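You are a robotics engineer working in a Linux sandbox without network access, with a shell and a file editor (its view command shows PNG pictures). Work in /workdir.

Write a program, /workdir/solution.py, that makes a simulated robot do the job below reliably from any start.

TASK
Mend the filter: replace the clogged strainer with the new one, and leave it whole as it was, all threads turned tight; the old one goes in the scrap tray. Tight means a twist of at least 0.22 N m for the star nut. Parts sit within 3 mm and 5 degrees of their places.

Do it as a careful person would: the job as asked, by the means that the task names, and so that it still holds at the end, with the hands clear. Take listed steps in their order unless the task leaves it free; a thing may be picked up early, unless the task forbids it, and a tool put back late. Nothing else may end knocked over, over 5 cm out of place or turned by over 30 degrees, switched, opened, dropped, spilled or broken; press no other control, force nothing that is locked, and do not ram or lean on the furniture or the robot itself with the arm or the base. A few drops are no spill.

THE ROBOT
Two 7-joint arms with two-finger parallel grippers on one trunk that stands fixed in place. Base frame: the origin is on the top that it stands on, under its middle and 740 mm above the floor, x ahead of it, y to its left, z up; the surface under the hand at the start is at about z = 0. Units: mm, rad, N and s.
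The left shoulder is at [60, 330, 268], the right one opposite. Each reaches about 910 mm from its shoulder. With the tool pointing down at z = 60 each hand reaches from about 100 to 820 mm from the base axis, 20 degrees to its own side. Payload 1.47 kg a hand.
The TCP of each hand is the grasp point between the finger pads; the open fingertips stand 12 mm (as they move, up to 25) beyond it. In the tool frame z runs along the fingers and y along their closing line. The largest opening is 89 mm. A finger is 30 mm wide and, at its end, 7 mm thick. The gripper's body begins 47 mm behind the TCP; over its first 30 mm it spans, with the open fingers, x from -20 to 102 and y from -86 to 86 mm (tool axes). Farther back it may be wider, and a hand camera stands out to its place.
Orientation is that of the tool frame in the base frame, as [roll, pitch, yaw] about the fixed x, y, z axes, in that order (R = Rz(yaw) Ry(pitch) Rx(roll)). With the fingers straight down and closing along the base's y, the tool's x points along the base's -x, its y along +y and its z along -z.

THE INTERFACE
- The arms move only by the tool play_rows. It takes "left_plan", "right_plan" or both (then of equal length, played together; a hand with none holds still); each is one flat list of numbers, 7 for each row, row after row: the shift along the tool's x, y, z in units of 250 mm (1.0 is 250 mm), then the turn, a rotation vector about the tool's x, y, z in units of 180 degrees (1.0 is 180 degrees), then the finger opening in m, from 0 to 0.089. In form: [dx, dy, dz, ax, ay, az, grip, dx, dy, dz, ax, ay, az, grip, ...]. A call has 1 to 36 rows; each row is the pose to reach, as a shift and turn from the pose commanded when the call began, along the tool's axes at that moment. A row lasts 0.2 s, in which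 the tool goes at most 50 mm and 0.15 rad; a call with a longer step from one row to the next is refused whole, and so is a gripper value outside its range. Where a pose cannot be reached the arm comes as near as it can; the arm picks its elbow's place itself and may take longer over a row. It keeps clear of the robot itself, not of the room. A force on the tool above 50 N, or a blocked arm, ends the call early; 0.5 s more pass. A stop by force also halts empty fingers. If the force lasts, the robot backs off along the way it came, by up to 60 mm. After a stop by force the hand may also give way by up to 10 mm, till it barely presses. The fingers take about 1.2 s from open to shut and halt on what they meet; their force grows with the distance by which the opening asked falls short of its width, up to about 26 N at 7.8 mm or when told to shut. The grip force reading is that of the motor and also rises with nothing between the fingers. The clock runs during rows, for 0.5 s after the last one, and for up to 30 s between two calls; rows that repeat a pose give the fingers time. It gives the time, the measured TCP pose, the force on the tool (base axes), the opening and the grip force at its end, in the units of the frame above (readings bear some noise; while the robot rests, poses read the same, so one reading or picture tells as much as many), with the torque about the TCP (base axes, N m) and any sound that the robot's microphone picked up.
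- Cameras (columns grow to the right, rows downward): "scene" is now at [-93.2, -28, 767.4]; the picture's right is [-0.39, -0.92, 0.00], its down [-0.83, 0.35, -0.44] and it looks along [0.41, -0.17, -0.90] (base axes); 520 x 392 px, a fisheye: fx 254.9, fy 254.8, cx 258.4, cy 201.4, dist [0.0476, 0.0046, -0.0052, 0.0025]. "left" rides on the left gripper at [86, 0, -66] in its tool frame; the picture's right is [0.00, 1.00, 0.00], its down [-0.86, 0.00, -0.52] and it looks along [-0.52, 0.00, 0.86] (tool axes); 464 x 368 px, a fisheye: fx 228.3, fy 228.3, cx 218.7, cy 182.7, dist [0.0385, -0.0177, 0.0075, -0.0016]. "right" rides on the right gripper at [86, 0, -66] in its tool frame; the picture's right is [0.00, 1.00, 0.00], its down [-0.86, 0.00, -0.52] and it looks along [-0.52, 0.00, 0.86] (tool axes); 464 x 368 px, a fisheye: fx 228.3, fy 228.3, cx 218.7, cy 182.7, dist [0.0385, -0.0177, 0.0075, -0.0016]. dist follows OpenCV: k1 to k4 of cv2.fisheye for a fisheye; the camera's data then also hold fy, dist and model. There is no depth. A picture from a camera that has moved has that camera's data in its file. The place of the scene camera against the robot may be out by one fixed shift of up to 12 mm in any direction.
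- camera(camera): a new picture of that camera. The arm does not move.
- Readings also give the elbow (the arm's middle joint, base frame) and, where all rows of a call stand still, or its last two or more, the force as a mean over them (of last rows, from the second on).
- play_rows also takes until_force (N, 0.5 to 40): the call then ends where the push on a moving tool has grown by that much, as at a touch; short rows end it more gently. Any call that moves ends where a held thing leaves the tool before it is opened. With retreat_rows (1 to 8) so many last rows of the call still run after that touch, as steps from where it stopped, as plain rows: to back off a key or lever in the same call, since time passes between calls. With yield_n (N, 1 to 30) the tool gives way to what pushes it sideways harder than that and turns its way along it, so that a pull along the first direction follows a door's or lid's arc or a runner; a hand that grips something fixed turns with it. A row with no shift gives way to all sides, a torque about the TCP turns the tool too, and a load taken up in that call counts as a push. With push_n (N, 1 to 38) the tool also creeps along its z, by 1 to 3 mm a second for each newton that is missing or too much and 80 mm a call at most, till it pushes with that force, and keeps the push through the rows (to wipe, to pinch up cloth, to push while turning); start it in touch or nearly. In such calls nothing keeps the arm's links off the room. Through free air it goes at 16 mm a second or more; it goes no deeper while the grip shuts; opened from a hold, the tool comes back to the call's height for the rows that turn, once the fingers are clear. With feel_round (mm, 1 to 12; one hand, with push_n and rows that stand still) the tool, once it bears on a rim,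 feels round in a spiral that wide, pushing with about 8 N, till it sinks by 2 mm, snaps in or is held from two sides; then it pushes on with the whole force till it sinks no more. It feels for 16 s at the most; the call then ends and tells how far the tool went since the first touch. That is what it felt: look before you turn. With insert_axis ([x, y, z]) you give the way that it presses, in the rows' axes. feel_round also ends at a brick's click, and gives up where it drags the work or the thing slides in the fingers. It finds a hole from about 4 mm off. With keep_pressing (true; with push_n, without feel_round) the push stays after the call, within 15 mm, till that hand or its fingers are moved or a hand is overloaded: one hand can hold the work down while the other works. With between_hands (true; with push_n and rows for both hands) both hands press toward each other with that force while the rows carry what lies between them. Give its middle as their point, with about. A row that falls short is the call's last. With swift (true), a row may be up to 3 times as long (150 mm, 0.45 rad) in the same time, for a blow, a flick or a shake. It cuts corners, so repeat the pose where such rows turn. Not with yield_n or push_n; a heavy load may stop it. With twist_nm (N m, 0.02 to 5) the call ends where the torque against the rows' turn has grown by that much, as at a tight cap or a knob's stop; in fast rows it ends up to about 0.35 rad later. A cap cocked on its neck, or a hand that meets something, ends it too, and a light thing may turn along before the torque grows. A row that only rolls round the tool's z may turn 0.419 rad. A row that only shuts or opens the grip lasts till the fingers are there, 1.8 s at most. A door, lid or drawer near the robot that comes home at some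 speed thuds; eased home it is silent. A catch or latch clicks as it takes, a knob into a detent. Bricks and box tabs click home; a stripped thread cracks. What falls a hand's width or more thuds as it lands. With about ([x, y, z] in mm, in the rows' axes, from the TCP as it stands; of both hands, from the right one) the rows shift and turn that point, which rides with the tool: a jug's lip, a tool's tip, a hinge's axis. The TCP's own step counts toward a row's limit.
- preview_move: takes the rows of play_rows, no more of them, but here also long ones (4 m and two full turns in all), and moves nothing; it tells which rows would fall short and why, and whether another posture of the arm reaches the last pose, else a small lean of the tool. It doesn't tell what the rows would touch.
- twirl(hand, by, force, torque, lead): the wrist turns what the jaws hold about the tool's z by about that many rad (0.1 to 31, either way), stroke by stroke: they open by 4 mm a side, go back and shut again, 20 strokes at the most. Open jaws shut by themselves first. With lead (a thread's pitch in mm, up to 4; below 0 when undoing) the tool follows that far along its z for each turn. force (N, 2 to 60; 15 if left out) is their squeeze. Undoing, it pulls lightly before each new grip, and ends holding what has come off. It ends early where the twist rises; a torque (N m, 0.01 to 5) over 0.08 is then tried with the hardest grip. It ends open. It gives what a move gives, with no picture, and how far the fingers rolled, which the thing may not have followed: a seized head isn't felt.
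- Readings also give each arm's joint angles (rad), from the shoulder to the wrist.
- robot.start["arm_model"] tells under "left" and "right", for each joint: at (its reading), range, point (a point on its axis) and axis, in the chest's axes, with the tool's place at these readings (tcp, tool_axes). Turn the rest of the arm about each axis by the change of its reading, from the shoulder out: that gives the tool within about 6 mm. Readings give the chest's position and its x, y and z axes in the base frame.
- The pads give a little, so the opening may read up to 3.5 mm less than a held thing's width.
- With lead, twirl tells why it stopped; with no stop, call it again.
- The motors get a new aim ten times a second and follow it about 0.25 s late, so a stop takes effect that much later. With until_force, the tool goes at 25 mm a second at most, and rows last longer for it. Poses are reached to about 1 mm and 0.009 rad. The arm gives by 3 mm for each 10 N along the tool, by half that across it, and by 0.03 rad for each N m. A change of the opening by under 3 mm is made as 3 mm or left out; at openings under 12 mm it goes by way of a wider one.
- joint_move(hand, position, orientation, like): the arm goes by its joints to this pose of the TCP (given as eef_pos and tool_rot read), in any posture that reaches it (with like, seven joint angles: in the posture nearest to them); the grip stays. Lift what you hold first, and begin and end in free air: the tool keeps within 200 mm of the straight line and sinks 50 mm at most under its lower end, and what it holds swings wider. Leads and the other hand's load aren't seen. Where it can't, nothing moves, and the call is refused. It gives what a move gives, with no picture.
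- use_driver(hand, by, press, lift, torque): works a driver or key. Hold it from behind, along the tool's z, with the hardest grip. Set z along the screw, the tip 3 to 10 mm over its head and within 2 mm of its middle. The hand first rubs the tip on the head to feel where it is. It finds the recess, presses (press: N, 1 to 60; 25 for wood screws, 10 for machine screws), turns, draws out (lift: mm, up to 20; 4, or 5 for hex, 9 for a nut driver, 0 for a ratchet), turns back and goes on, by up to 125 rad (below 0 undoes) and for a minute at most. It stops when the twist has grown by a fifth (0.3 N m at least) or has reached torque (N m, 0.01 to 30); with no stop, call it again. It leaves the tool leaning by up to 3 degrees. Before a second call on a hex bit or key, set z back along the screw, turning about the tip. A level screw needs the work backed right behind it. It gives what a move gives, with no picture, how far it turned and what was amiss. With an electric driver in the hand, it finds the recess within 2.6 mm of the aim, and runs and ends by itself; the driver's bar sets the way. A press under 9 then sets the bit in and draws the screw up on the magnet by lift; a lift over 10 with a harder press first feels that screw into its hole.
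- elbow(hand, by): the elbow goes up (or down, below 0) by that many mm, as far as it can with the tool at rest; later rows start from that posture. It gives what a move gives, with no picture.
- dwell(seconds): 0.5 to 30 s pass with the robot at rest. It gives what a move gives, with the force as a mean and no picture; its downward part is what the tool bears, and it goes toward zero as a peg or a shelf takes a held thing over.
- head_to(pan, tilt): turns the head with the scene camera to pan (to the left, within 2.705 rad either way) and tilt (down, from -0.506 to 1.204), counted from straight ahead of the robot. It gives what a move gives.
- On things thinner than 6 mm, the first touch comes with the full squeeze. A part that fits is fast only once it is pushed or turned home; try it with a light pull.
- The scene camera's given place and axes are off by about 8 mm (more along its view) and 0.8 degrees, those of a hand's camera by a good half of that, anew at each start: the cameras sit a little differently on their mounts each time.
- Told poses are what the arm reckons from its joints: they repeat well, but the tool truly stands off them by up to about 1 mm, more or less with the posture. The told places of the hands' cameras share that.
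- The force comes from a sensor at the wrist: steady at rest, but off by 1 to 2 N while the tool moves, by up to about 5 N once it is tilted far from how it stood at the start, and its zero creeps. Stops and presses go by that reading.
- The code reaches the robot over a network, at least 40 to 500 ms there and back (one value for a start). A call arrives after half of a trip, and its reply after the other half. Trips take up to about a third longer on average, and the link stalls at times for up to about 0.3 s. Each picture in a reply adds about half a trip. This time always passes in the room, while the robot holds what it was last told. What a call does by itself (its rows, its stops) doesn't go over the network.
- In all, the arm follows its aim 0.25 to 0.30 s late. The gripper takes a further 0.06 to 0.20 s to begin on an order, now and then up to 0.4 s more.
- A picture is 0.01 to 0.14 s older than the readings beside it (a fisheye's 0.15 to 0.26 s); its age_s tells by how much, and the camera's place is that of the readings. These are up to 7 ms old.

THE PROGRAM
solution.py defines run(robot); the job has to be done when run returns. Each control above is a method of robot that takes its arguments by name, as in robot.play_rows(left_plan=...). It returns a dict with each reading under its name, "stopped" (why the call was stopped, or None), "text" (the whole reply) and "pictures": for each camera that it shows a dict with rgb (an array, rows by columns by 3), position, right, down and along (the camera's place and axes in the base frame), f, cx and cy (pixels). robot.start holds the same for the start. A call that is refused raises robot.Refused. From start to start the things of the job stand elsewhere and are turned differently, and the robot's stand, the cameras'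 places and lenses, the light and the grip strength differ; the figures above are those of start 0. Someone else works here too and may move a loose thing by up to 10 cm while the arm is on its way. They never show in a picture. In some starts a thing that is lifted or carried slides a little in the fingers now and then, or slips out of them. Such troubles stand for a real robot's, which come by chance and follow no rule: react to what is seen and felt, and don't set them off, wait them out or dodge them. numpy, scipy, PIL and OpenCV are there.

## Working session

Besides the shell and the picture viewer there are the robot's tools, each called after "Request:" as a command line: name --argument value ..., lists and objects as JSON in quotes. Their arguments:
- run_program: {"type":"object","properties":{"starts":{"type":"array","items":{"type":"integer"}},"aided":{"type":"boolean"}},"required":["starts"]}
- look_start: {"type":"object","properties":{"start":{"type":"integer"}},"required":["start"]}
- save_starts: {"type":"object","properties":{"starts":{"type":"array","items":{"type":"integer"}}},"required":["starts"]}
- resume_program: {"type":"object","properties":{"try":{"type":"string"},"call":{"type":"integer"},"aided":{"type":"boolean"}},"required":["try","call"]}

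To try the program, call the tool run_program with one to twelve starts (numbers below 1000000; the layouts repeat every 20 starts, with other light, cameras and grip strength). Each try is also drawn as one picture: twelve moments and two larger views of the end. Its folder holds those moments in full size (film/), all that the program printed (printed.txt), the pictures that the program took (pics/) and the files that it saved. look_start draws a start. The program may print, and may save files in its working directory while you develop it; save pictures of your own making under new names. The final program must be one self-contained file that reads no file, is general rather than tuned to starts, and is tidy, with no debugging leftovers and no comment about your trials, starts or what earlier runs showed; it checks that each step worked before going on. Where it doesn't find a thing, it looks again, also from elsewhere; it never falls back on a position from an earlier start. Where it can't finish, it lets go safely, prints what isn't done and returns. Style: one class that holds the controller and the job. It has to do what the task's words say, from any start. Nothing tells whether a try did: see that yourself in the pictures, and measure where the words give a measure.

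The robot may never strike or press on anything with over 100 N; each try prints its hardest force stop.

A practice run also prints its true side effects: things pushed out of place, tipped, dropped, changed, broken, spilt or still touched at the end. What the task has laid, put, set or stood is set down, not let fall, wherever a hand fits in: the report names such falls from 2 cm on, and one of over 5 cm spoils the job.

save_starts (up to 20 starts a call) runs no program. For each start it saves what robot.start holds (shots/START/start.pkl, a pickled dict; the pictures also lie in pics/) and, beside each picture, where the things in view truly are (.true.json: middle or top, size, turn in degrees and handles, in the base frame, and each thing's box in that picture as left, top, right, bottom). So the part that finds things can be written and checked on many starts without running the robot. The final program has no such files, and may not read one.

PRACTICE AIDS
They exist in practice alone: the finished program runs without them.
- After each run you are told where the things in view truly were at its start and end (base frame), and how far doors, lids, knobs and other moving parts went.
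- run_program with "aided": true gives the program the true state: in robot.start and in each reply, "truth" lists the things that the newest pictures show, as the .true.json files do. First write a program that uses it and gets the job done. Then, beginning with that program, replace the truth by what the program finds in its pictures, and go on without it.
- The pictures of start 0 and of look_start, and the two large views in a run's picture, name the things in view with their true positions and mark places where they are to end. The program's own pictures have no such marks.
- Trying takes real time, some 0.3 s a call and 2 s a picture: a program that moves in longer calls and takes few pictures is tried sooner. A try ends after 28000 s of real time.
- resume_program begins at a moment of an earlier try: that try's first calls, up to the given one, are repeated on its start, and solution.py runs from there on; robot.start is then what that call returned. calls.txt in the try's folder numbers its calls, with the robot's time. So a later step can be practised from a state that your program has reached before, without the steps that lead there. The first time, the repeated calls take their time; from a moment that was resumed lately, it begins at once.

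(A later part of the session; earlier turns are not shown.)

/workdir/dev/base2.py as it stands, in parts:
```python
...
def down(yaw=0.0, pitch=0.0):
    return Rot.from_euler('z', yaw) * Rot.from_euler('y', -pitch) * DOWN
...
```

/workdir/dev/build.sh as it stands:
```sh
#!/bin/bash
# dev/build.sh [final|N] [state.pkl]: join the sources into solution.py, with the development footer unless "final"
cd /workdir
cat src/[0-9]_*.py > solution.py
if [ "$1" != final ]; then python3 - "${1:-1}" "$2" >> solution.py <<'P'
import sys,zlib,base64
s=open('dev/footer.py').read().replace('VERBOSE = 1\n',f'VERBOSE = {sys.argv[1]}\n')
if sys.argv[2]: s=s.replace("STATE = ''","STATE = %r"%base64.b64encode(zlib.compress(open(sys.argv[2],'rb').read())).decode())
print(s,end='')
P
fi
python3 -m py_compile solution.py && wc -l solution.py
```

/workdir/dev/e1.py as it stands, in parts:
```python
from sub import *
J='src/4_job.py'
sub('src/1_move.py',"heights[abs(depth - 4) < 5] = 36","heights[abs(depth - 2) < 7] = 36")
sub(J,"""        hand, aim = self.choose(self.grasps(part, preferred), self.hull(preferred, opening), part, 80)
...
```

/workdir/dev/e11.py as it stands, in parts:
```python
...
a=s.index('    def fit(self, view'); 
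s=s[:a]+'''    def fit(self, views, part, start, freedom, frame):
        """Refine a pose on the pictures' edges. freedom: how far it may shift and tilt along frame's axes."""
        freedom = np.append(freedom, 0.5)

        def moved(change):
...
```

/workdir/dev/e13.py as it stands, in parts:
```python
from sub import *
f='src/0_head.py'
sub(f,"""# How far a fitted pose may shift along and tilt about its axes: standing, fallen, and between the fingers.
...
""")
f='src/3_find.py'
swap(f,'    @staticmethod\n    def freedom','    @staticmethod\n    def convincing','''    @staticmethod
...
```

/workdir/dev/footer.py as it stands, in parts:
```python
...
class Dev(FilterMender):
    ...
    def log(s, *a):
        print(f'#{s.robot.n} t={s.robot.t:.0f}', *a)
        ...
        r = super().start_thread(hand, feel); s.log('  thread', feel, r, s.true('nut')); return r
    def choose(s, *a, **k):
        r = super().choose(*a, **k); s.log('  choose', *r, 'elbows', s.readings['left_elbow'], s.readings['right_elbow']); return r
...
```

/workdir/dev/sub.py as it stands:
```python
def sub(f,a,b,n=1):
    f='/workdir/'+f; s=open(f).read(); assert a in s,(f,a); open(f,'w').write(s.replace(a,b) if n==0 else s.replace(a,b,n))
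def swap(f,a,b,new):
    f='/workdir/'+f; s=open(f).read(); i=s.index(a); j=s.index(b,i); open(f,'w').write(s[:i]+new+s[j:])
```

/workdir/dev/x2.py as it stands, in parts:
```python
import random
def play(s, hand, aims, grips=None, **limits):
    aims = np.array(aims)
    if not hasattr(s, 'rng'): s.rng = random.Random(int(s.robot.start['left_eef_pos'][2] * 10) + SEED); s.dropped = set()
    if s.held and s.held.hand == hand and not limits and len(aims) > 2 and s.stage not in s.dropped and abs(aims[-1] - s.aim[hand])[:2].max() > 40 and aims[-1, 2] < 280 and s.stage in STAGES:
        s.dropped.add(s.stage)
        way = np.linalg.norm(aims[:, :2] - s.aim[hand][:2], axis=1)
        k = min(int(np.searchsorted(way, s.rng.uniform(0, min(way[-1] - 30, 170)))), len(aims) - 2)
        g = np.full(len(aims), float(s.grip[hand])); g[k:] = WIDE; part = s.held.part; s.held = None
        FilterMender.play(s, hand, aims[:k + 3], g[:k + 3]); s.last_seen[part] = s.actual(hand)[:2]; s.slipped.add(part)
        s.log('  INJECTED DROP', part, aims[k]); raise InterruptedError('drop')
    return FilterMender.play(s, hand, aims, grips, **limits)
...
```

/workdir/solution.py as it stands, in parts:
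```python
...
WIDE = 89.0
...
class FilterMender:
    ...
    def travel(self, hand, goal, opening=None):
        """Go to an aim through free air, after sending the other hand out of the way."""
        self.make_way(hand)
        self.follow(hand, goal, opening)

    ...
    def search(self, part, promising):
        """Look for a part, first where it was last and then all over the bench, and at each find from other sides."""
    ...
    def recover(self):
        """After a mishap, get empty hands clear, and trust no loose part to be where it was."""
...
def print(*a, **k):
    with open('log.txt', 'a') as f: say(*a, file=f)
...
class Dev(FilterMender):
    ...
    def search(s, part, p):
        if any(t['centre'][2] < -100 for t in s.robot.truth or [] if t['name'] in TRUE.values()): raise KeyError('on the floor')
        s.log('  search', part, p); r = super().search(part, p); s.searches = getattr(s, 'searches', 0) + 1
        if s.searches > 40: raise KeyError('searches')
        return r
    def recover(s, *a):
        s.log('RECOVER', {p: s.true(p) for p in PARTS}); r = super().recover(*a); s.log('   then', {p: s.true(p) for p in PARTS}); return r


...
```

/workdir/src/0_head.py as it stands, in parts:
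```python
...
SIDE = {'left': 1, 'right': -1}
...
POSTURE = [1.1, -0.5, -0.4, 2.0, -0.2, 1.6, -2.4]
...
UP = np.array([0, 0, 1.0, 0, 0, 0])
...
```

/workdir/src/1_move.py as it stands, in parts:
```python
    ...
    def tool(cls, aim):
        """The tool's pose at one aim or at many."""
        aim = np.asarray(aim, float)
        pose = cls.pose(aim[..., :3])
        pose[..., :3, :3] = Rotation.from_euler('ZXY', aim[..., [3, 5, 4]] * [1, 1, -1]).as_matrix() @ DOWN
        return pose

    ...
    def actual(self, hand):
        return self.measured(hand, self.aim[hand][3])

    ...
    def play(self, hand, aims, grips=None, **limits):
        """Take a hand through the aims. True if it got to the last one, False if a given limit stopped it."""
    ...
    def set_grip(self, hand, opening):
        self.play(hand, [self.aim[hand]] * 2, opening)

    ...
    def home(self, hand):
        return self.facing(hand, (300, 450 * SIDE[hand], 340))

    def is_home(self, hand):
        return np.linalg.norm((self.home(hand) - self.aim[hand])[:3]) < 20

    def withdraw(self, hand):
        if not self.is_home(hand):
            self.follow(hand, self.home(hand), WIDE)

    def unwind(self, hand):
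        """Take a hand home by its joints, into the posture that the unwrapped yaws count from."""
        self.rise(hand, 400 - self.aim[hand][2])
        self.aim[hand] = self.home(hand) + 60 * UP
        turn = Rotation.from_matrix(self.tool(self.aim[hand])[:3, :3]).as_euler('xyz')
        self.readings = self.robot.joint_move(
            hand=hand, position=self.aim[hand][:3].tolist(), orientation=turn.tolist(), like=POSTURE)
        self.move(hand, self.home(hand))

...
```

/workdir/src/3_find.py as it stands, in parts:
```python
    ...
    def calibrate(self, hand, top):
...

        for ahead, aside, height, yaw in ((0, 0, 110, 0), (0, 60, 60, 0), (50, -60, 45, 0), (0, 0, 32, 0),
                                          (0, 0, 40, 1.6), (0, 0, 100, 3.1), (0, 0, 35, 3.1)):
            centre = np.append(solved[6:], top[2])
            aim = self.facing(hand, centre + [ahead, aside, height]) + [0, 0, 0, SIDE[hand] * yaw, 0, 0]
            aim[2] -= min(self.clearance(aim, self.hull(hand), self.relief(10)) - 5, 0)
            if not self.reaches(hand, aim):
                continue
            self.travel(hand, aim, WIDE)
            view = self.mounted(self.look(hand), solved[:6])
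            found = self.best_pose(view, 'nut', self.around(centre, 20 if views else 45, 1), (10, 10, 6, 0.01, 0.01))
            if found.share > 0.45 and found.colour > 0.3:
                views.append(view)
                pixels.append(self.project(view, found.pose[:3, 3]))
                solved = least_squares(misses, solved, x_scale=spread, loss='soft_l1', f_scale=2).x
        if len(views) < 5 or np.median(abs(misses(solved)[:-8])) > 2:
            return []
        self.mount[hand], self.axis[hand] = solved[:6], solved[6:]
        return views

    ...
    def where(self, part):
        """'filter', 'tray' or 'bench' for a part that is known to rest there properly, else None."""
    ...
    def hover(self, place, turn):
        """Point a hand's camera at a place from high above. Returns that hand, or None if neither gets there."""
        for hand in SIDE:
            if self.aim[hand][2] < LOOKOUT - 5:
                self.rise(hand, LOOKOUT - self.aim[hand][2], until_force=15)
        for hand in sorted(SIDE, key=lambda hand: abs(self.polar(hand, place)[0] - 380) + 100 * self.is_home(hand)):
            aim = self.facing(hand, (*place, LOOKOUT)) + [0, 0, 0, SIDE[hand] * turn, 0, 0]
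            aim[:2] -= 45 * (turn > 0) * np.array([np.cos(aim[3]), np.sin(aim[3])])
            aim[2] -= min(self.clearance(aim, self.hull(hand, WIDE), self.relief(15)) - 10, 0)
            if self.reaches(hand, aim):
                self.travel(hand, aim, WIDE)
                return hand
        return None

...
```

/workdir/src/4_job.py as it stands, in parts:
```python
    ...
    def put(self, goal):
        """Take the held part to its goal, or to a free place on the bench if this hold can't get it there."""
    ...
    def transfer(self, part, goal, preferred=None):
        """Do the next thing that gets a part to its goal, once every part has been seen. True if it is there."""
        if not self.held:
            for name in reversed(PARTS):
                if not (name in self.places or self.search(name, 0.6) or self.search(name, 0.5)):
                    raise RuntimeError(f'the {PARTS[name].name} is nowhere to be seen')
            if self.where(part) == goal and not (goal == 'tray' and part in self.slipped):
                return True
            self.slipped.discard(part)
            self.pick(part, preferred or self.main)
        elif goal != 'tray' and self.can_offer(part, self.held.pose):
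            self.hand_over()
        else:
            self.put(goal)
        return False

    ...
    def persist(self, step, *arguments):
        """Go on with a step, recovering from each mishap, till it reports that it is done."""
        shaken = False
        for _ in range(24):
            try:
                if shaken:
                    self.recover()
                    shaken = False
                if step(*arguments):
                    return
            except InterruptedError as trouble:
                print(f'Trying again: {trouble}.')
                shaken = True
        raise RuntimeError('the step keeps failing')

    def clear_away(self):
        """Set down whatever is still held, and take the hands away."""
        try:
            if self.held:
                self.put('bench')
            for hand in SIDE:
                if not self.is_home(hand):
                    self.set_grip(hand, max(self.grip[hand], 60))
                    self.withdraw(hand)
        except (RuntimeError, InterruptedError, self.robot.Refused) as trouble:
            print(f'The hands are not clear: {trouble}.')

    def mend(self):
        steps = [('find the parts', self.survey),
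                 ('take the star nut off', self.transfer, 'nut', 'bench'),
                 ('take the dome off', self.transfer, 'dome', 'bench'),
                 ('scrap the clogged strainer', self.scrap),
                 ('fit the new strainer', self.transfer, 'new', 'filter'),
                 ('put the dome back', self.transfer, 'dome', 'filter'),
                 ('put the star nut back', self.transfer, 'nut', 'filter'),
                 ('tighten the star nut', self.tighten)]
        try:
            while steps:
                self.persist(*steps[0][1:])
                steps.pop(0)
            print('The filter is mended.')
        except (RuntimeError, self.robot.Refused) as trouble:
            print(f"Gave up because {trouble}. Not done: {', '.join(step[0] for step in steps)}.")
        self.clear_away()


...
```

View /workdir/runs/047_start149/film.png

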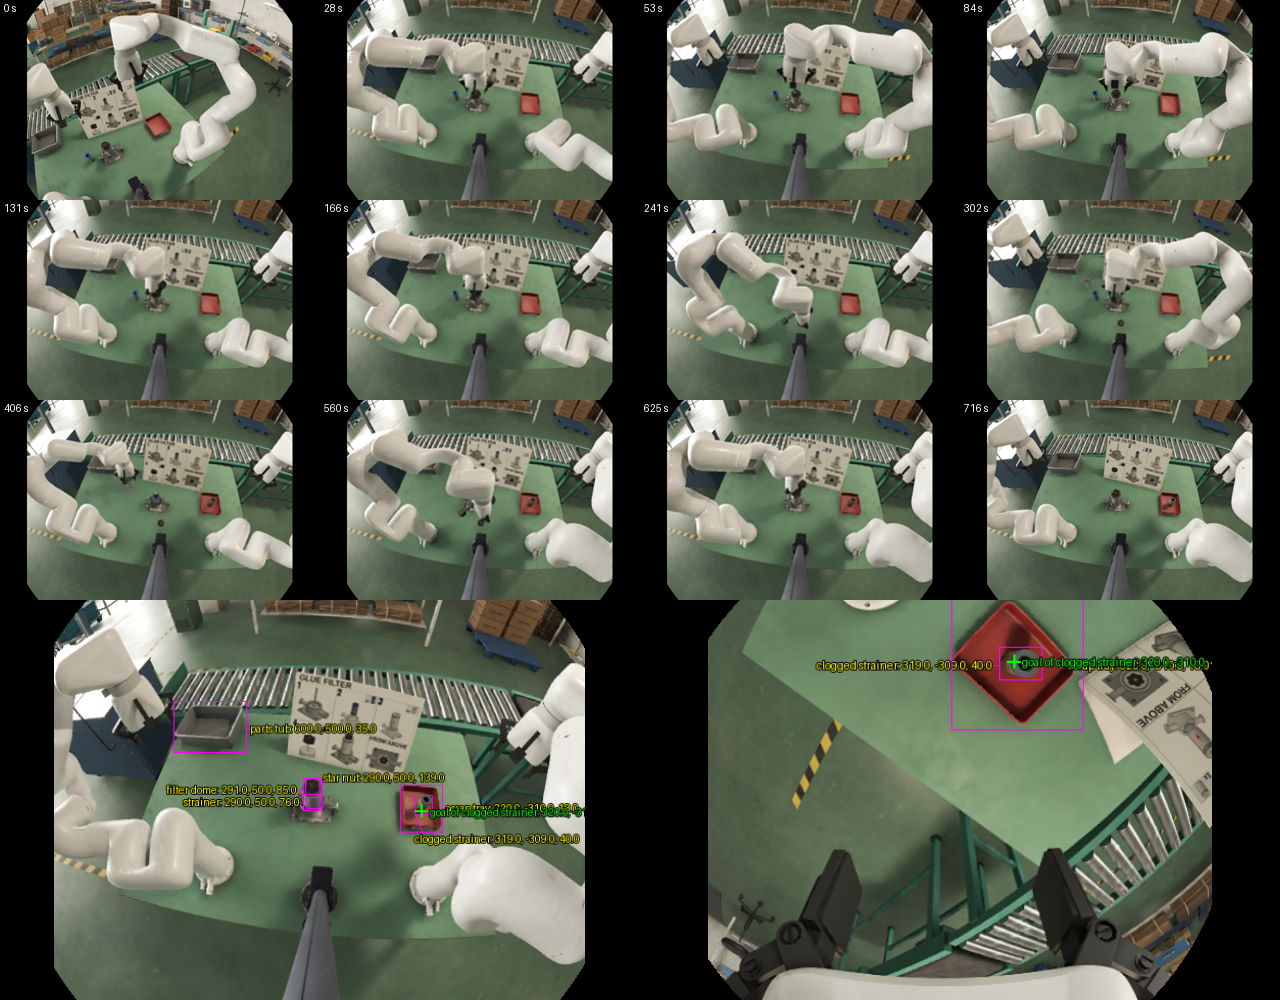

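```bash
cd /workdir && cat > dev/e2.py <<'E'
from sub import *
J='src/4_job.py'
swap(J,"    def clear_away(self):","    def mend(self):",'''    def clear_away(self):
        """Set down whatever is still held, or else take the hands away. True once they are."""
        if self.held:
            self.put('bench')
            return False
        for hand in SIDE:
            if not self.is_home(hand):
                self.set_grip(hand, max(self.grip[hand], 60))
                self.withdraw(hand)
        return True

''')
sub(J,"            except InterruptedError as trouble:","            except (InterruptedError, self.robot.Refused) as trouble:")
sub(J,"""    def mend(self):
""",'''    def mend(self):
        """Do the steps in their order and say how far they got. The hands are cleared away in any case."""
''')
sub(J,"""        except (RuntimeError, self.robot.Refused) as trouble:
            print(f"Gave up because {trouble}. Not done: {', '.join(step[0] for step in steps)}.")
        self.clear_away()
""","""        except RuntimeError as trouble:
            print(f"Gave up because {trouble}. Not done: {', '.join(step[0] for step in steps)}.")
        try:
            self.persist(self.clear_away)
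        except RuntimeError as trouble:
            print(f'The hands are not clear, because {trouble}.')
""")
sub('src/1_move.py' if 'def unwind' in open('/workdir/src/1_move.py').read() else 'src/0_head.py',"""        self.aim[hand] = self.home(hand) + 60 * UP
        turn = Rotation.from_matrix(self.tool(self.aim[hand])[:3, :3]).as_euler('xyz')
        self.readings = self.robot.joint_move(
            hand=hand, position=self.aim[hand][:3].tolist(), orientation=turn.tolist(), like=POSTURE)
""","""        aim = self.home(hand) + 60 * UP
        turn = Rotation.from_matrix(self.tool(aim)[:3, :3]).as_euler('xyz').tolist()
        self.readings = self.robot.joint_move(hand=hand, position=aim[:3].tolist(), orientation=turn, like=POSTURE)
        self.aim[hand] = aim
""")
E
cd dev && python3 e2.py && cd .. && dev/build.sh final && awk 'length>120{print FILENAME": "FNR": "length}' solution.py; python3 -m pyflakes solution.py 2>&1 | head; python3 - <<'E'
import re,ast
s=open('/workdir/solution.py').read(); t=ast.parse(s)
for n in ast.walk(t):
    if isinstance(n,ast.FunctionDef) and len(re.findall(r'\b'+n.name+r'\b',s))<2: print('unused def',n.name)
for n in t.body:
    if isinstance(n,ast.Assign):
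        for x in ast.walk(n.targets[0]):
            if isinstance(x,ast.Name) and len(re.findall(r'\b'+x.id+r'\b',s))<2: print('unused',x.id)
for f in ast.walk(t):
    if isinstance(f,ast.FunctionDef):
        st={n.id for n in ast.walk(f) if isinstance(n,ast.Name) and isinstance(n.ctx,ast.Store)}|{a.arg for a in f.args.args}
        ld={n.id for n in ast.walk(f) if isinstance(n,ast.Name) and isinstance(n.ctx,ast.Load)}
        if st-ld-{'_','self','cls'}: print(f.name,st-ld)
print([f.name for f in ast.walk(t) if isinstance(f,ast.FunctionDef) and not ast.get_docstring(f)])
E
```

```text
1352 solution.py
python3.13: No module named pyflakes
unused def __init__
['run', '__init__', 'measured', 'actual', 'force', 'holds', 'check_hold', 'move', 'rise', 'set_grip', 'rest', 'follow', 'other', 'make_way', 'home', 'is_home', 'withdraw', 'covered', 'within', 'spine', 'cell', 'ramp', 'project', 'ring', 'carry', 'grid', 'stance', 'look', 'around', 'middle', 'freedom', 'convincing', 'held_pose', 'held_middle', 'stroke_yaws', 'moved', 'misses', 'misses', 'solid']
```

Request:
run_program --starts '[155,156,157,158,159,160,161,162,163,164,165,166]'

```text
start 155: the program ran to its end; ended at 525 s after 309 calls; force stops 0; side effects: none; picture: runs/048_start155/film.png
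truly, at the start (base frame, mm): strainer middle [247.0, 327.0, 36.0], turned -160.0 degrees; filter dome middle [240.0, 200.0, 85.0], turned -90.0 degrees; star nut middle [240.0, 200.0, 139.0], turned -90.0 degrees; clogged strainer middle [240.0, 200.0, 76.0], turned -90.0 degrees; scrap top [270.0, -160.0, 4.0], turned -90.0 degrees; leaflet middle [537.0, 158.0, 133.0], turned -85.0 degrees; scrap tray middle [270.0, -160.0, 18.0], turned -90.0 degrees; parts tub middle [550.0, 650.0, 35.0], turned -3.0 degrees
truly, at the end (base frame, mm): strainer middle [240.0, 200.0, 76.0], turned 178.0 degrees; filter dome middle [241.0, 200.0, 85.0], turned -94.0 degrees; star nut middle [240.0, 200.0, 139.0], turned -110.0 degrees; clogged strainer middle [275.0, -157.0, 40.0], turned -85.0 degrees; scrap top [270.0, -160.0, 4.0], turned -90.0 degrees; scrap tray middle [270.0, -160.0, 18.0], turned -90.0 degrees
The filter is mended.

start 156: the program ran to its end; ended at 589 s after 324 calls; force stops 0; side effects: none; picture: runs/048_start156/film.png
truly, at the start (base frame, mm): strainer middle [376.0, 407.0, 36.0], turned -124.0 degrees; filter dome middle [290.0, 150.0, 85.0], turned -90.0 degrees; star nut middle [290.0, 150.0, 139.0], turned -90.0 degrees; clogged strainer middle [290.0, 150.0, 76.0], turned -90.0 degrees; scrap top [320.0, -210.0, 4.0], turned -90.0 degrees; leaflet middle [527.0, 126.0, 133.0], turned -107.0 degrees; scrap tray middle [320.0, -210.0, 18.0], turned -90.0 degrees
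truly, at the end (base frame, mm): strainer middle [290.0, 150.0, 76.0], turned -161.0 degrees; filter dome middle [290.0, 150.0, 85.0], turned -82.0 degrees; star nut middle [290.0, 150.0, 139.0], turned -118.0 degrees; clogged strainer middle [325.0, -201.0, 40.0], turned -90.0 degrees; scrap top [320.0, -210.0, 4.0], turned -90.0 degrees; scrap tray middle [320.0, -210.0, 18.0], turned -90.0 degrees
The filter is mended.

start 157: the program ran to its end; ended at 535 s after 329 calls; force stops 0; side effects: none; picture: runs/048_start157/film.png
truly, at the start (base frame, mm): strainer middle [204.0, 370.0, 36.0], turned -50.0 degrees; filter dome middle [290.0, 200.0, 85.0], turned -90.0 degrees; star nut middle [290.0, 200.0, 139.0], turned -90.0 degrees; clogged strainer middle [290.0, 200.0, 76.0], turned -90.0 degrees; scrap top [320.0, -160.0, 4.0], turned -90.0 degrees; leaflet middle [541.0, 166.0, 133.0], turned -97.0 degrees; parts tub middle [600.0, 650.0, 35.0], turned -3.0 degrees; scrap tray middle [320.0, -160.0, 18.0], turned -90.0 degrees
truly, at the end (base frame, mm): strainer middle [290.0, 200.0, 76.0], turned -88.0 degrees; filter dome middle [290.0, 200.0, 85.0], turned -90.0 degrees; star nut middle [290.0, 200.0, 139.0], turned -117.0 degrees; clogged strainer middle [322.0, -157.0, 40.0], turned -90.0 degrees; scrap top [320.0, -160.0, 4.0], turned -90.0 degrees; scrap tray middle [320.0, -160.0, 18.0], turned -90.0 degrees; leaflet middle [541.0, 166.0, 133.0], turned -97.0 degrees
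The filter is mended.

start 158: the program ran to its end; ended at 613 s after 332 calls; force stops 0; side effects: none; picture: runs/048_start158/film.png
truly, at the start (base frame, mm): strainer middle [186.0, 14.0, 36.0], turned -123.0 degrees; filter dome middle [240.0, 100.0, 85.0], turned -90.0 degrees; star nut middle [240.0, 100.0, 139.0], turned -90.0 degrees; clogged strainer middle [240.0, 100.0, 76.0], turned -90.0 degrees; scrap top [270.0, -260.0, 4.0], turned -90.0 degrees; leaflet middle [522.0, 102.0, 133.0], turned -93.0 degrees; scrap tray middle [270.0, -260.0, 18.0], turned -90.0 degrees
truly, at the end (base frame, mm): strainer middle [240.0, 100.0, 76.0], turned -153.0 degrees; filter dome middle [240.0, 100.0, 85.0], turned -91.0 degrees; star nut middle [240.0, 100.0, 139.0], turned -110.0 degrees; clogged strainer middle [269.0, -260.0, 40.0], turned -95.0 degrees; scrap top [270.0, -260.0, 4.0], turned -90.0 degrees; scrap tray middle [270.0, -260.0, 18.0], turned -90.0 degrees; parts tub middle [550.0, 550.0, 35.0], turned -3.0 degrees
The filter is mended.

start 159: the program ran to its end; ended at 583 s after 319 calls; force stops 0; side effects: none; picture: runs/048_start159/film.png
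truly, at the start (base frame, mm): strainer middle [291.0, 333.0, 36.0], turned -13.0 degrees; filter dome middle [290.0, 50.0, 85.0], turned -90.0 degrees; star nut middle [290.0, 50.0, 139.0], turned -90.0 degrees; clogged strainer middle [290.0, 50.0, 76.0], turned -90.0 degrees; scrap top [320.0, -310.0, 4.0], turned -90.0 degrees; leaflet middle [516.0, 39.0, 133.0], turned -75.0 degrees
truly, at the end (base frame, mm): strainer middle [290.0, 49.0, 76.0], turned -44.0 degrees; filter dome middle [291.0, 49.0, 85.0], turned -90.0 degrees; star nut middle [290.0, 50.0, 139.0], turned -83.0 degrees; clogged strainer middle [319.0, -305.0, 40.0], turned -103.0 degrees; scrap top [320.0, -310.0, 4.0], turned -90.0 degrees; scrap tray middle [320.0, -310.0, 18.0], turned -90.0 degrees; parts tub middle [600.0, 500.0, 35.0], turned -3.0 degrees
Trying again: the star nut slipped out of the fingers.
The filter is mended.

start 160: the program ran to its end; ended at 633 s after 313 calls; force stops 0; side effects: none; picture: runs/048_start160/film.png
truly, at the start (base frame, mm): strainer middle [101.0, 130.0, 36.0], turned -90.0 degrees; filter dome middle [240.0, 50.0, 85.0], turned -90.0 degrees; star nut middle [240.0, 50.0, 139.0], turned -90.0 degrees; clogged strainer middle [240.0, 50.0, 76.0], turned -90.0 degrees; scrap top [270.0, -310.0, 4.0], turned -90.0 degrees; leaflet middle [512.0, 32.0, 133.0], turned -89.0 degrees; scrap tray middle [270.0, -310.0, 18.0], turned -90.0 degrees
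truly, at the end (base frame, mm): strainer middle [240.0, 50.0, 76.0], turned -90.0 degrees; filter dome middle [240.0, 49.0, 85.0], turned -89.0 degrees; star nut middle [240.0, 50.0, 139.0], turned -115.0 degrees; clogged strainer middle [271.0, -309.0, 40.0], turned -108.0 degrees; scrap top [270.0, -310.0, 4.0], turned -90.0 degrees; scrap tray middle [270.0, -310.0, 18.0], turned -90.0 degrees; parts tub middle [550.0, 500.0, 35.0], turned -3.0 degrees
The filter is mended.

start 161: the program ran to its end; ended at 629 s after 312 calls; force stops 0; side effects: none; picture: runs/048_start161/film.png
truly, at the start (base frame, mm): strainer middle [233.0, 225.0, 36.0], turned 27.0 degrees; filter dome middle [290.0, 100.0, 85.0], turned -90.0 degrees; star nut middle [290.0, 100.0, 139.0], turned -90.0 degrees; clogged strainer middle [290.0, 100.0, 76.0], turned -90.0 degrees; scrap top [320.0, -260.0, 4.0], turned -90.0 degrees; leaflet middle [485.0, 185.0, 133.0], turned -94.0 degrees; scrap tray middle [320.0, -260.0, 18.0], turned -90.0 degrees
truly, at the end (base frame, mm): strainer middle [290.0, 100.0, 76.0], turned 27.0 degrees; filter dome middle [289.0, 101.0, 85.0], turned -90.0 degrees; star nut middle [290.0, 100.0, 139.0], turned -126.0 degrees; clogged strainer middle [319.0, -261.0, 40.0], turned -98.0 degrees; scrap top [320.0, -260.0, 4.0], turned -90.0 degrees; scrap tray middle [320.0, -260.0, 18.0], turned -90.0 degrees; leaflet middle [485.0, 185.0, 133.0], turned -94.0 degrees
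The filter is mended.

start 162: the program ran to its end; ended at 580 s after 307 calls; force stops 0; side effects: none; picture: runs/048_start162/film.png
truly, at the start (base frame, mm): strainer middle [292.0, 219.0, 36.0], turned -58.0 degrees; filter dome middle [290.0, 100.0, 85.0], turned -90.0 degrees; star nut middle [290.0, 100.0, 139.0], turned -90.0 degrees; clogged strainer middle [290.0, 100.0, 76.0], turned -90.0 degrees; scrap top [320.0, -260.0, 4.0], turned -90.0 degrees; leaflet middle [548.0, 149.0, 133.0], turned -95.0 degrees; scrap tray middle [320.0, -260.0, 18.0], turned -90.0 degrees
truly, at the end (base frame, mm): strainer middle [290.0, 101.0, 76.0], turned -58.0 degrees; filter dome middle [290.0, 101.0, 85.0], turned -94.0 degrees; star nut middle [290.0, 100.0, 139.0], turned -117.0 degrees; clogged strainer middle [321.0, -252.0, 40.0], turned -97.0 degrees; scrap top [320.0, -260.0, 4.0], turned -90.0 degrees; scrap tray middle [320.0, -260.0, 18.0], turned -90.0 degrees
The filter is mended.

start 163: the program ran to its end; ended at 958 s after 565 calls; force stops 0; side effects: none; picture: runs/048_start163/film.png
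truly, at the start (base frame, mm): strainer middle [228.0, 285.0, 36.0], turned -179.0 degrees; filter dome middle [290.0, 200.0, 85.0], turned -90.0 degrees; star nut middle [290.0, 200.0, 139.0], turned -90.0 degrees; clogged strainer middle [290.0, 200.0, 76.0], turned -90.0 degrees; scrap top [320.0, -160.0, 4.0], turned -90.0 degrees; leaflet middle [490.0, 242.0, 133.0], turned -81.0 degrees; parts tub middle [600.0, 650.0, 35.0], turned -3.0 degrees
truly, at the end (base frame, mm): strainer middle [289.0, 200.0, 76.0], turned 167.0 degrees; filter dome middle [291.0, 200.0, 85.0], turned 91.0 degrees; star nut middle [290.0, 200.0, 139.0], turned 39.0 degrees; clogged strainer middle [327.0, -147.0, 40.0], turned -90.0 degrees; scrap top [320.0, -160.0, 4.0], turned -90.0 degrees; leaflet middle [490.0, 242.0, 133.0], turned -81.0 degrees; scrap tray middle [320.0, -160.0, 18.0], turned -90.0 degrees
Trying again: the dome slipped out of the fingers.
Trying again: the right hand was stopped: out of reach.
Trying again: the right hand was stopped: out of reach.
Trying again: the dome slipped out of the fingers.
Trying again: the dome slipped out of the fingers.
The filter is mended.

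start 164: the program ran to its end; ended at 589 s after 349 calls; force stops 0; side effects: none; picture: runs/048_start164/film.png
truly, at the start (base frame, mm): strainer middle [151.0, 225.0, 36.0], turned 145.0 degrees; filter dome middle [290.0, 50.0, 85.0], turned -90.0 degrees; star nut middle [290.0, 50.0, 139.0], turned -90.0 degrees; clogged strainer middle [290.0, 50.0, 76.0], turned -90.0 degrees; scrap top [320.0, -310.0, 4.0], turned -90.0 degrees; leaflet middle [532.0, 19.0, 133.0], turned -74.0 degrees; scrap tray middle [320.0, -310.0, 18.0], turned -90.0 degrees
truly, at the end (base frame, mm): strainer middle [290.0, 49.0, 76.0], turned 140.0 degrees; filter dome middle [291.0, 50.0, 85.0], turned -90.0 degrees; star nut middle [290.0, 50.0, 139.0], turned -114.0 degrees; clogged strainer middle [323.0, -299.0, 40.0], turned -100.0 degrees; scrap top [320.0, -310.0, 4.0], turned -90.0 degrees; scrap tray middle [320.0, -310.0, 18.0], turned -90.0 degrees; parts tub middle [600.0, 500.0, 35.0], turned -3.0 degrees
The filter is mended.

start 165: the program ran to its end; ended at 542 s after 325 calls; force stops 0; side effects: none; picture: runs/048_start165/film.png
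truly, at the start (base frame, mm): strainer middle [185.0, 99.0, 36.0], turned -51.0 degrees; filter dome middle [240.0, 200.0, 85.0], turned -90.0 degrees; star nut middle [240.0, 200.0, 139.0], turned -90.0 degrees; clogged strainer middle [240.0, 200.0, 76.0], turned -90.0 degrees; scrap top [270.0, -160.0, 4.0], turned -90.0 degrees; leaflet middle [425.0, 229.0, 133.0], turned -84.0 degrees; scrap tray middle [270.0, -160.0, 18.0], turned -90.0 degrees
truly, at the end (base frame, mm): strainer middle [240.0, 200.0, 76.0], turned -50.0 degrees; filter dome middle [241.0, 199.0, 85.0], turned -90.0 degrees; star nut middle [240.0, 200.0, 139.0], turned -112.0 degrees; clogged strainer middle [276.0, -156.0, 40.0], turned -90.0 degrees; scrap top [270.0, -160.0, 4.0], turned -90.0 degrees; leaflet middle [425.0, 229.0, 133.0], turned -84.0 degrees; scrap tray middle [270.0, -160.0, 18.0], turned -90.0 degrees
The filter is mended.

start 166: the program ran to its end; ended at 711 s after 340 calls; force stops 0; side effects: none; picture: runs/048_start166/film.png
truly, at the start (base frame, mm): strainer middle [370.0, 62.0, 36.0], turned -60.0 degrees; filter dome middle [290.0, 100.0, 85.0], turned -90.0 degrees; star nut middle [290.0, 100.0, 139.0], turned -90.0 degrees; clogged strainer middle [290.0, 100.0, 76.0], turned -90.0 degrees; scrap top [320.0, -260.0, 4.0], turned -90.0 degrees; leaflet middle [551.0, 172.0, 133.0], turned -85.0 degrees; scrap tray middle [320.0, -260.0, 18.0], turned -90.0 degrees
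truly, at the end (base frame, mm): strainer middle [290.0, 100.0, 76.0], turned -121.0 degrees; filter dome middle [290.0, 99.0, 85.0], turned -90.0 degrees; star nut middle [290.0, 100.0, 139.0], turned -128.0 degrees; clogged strainer middle [330.0, -264.0, 40.0], turned -99.0 degrees; scrap top [320.0, -260.0, 4.0], turned -90.0 degrees; scrap tray middle [320.0, -260.0, 18.0], turned -90.0 degrees; parts tub middle [600.0, 550.0, 35.0], turned -3.0 degrees
The filter is mended.
```

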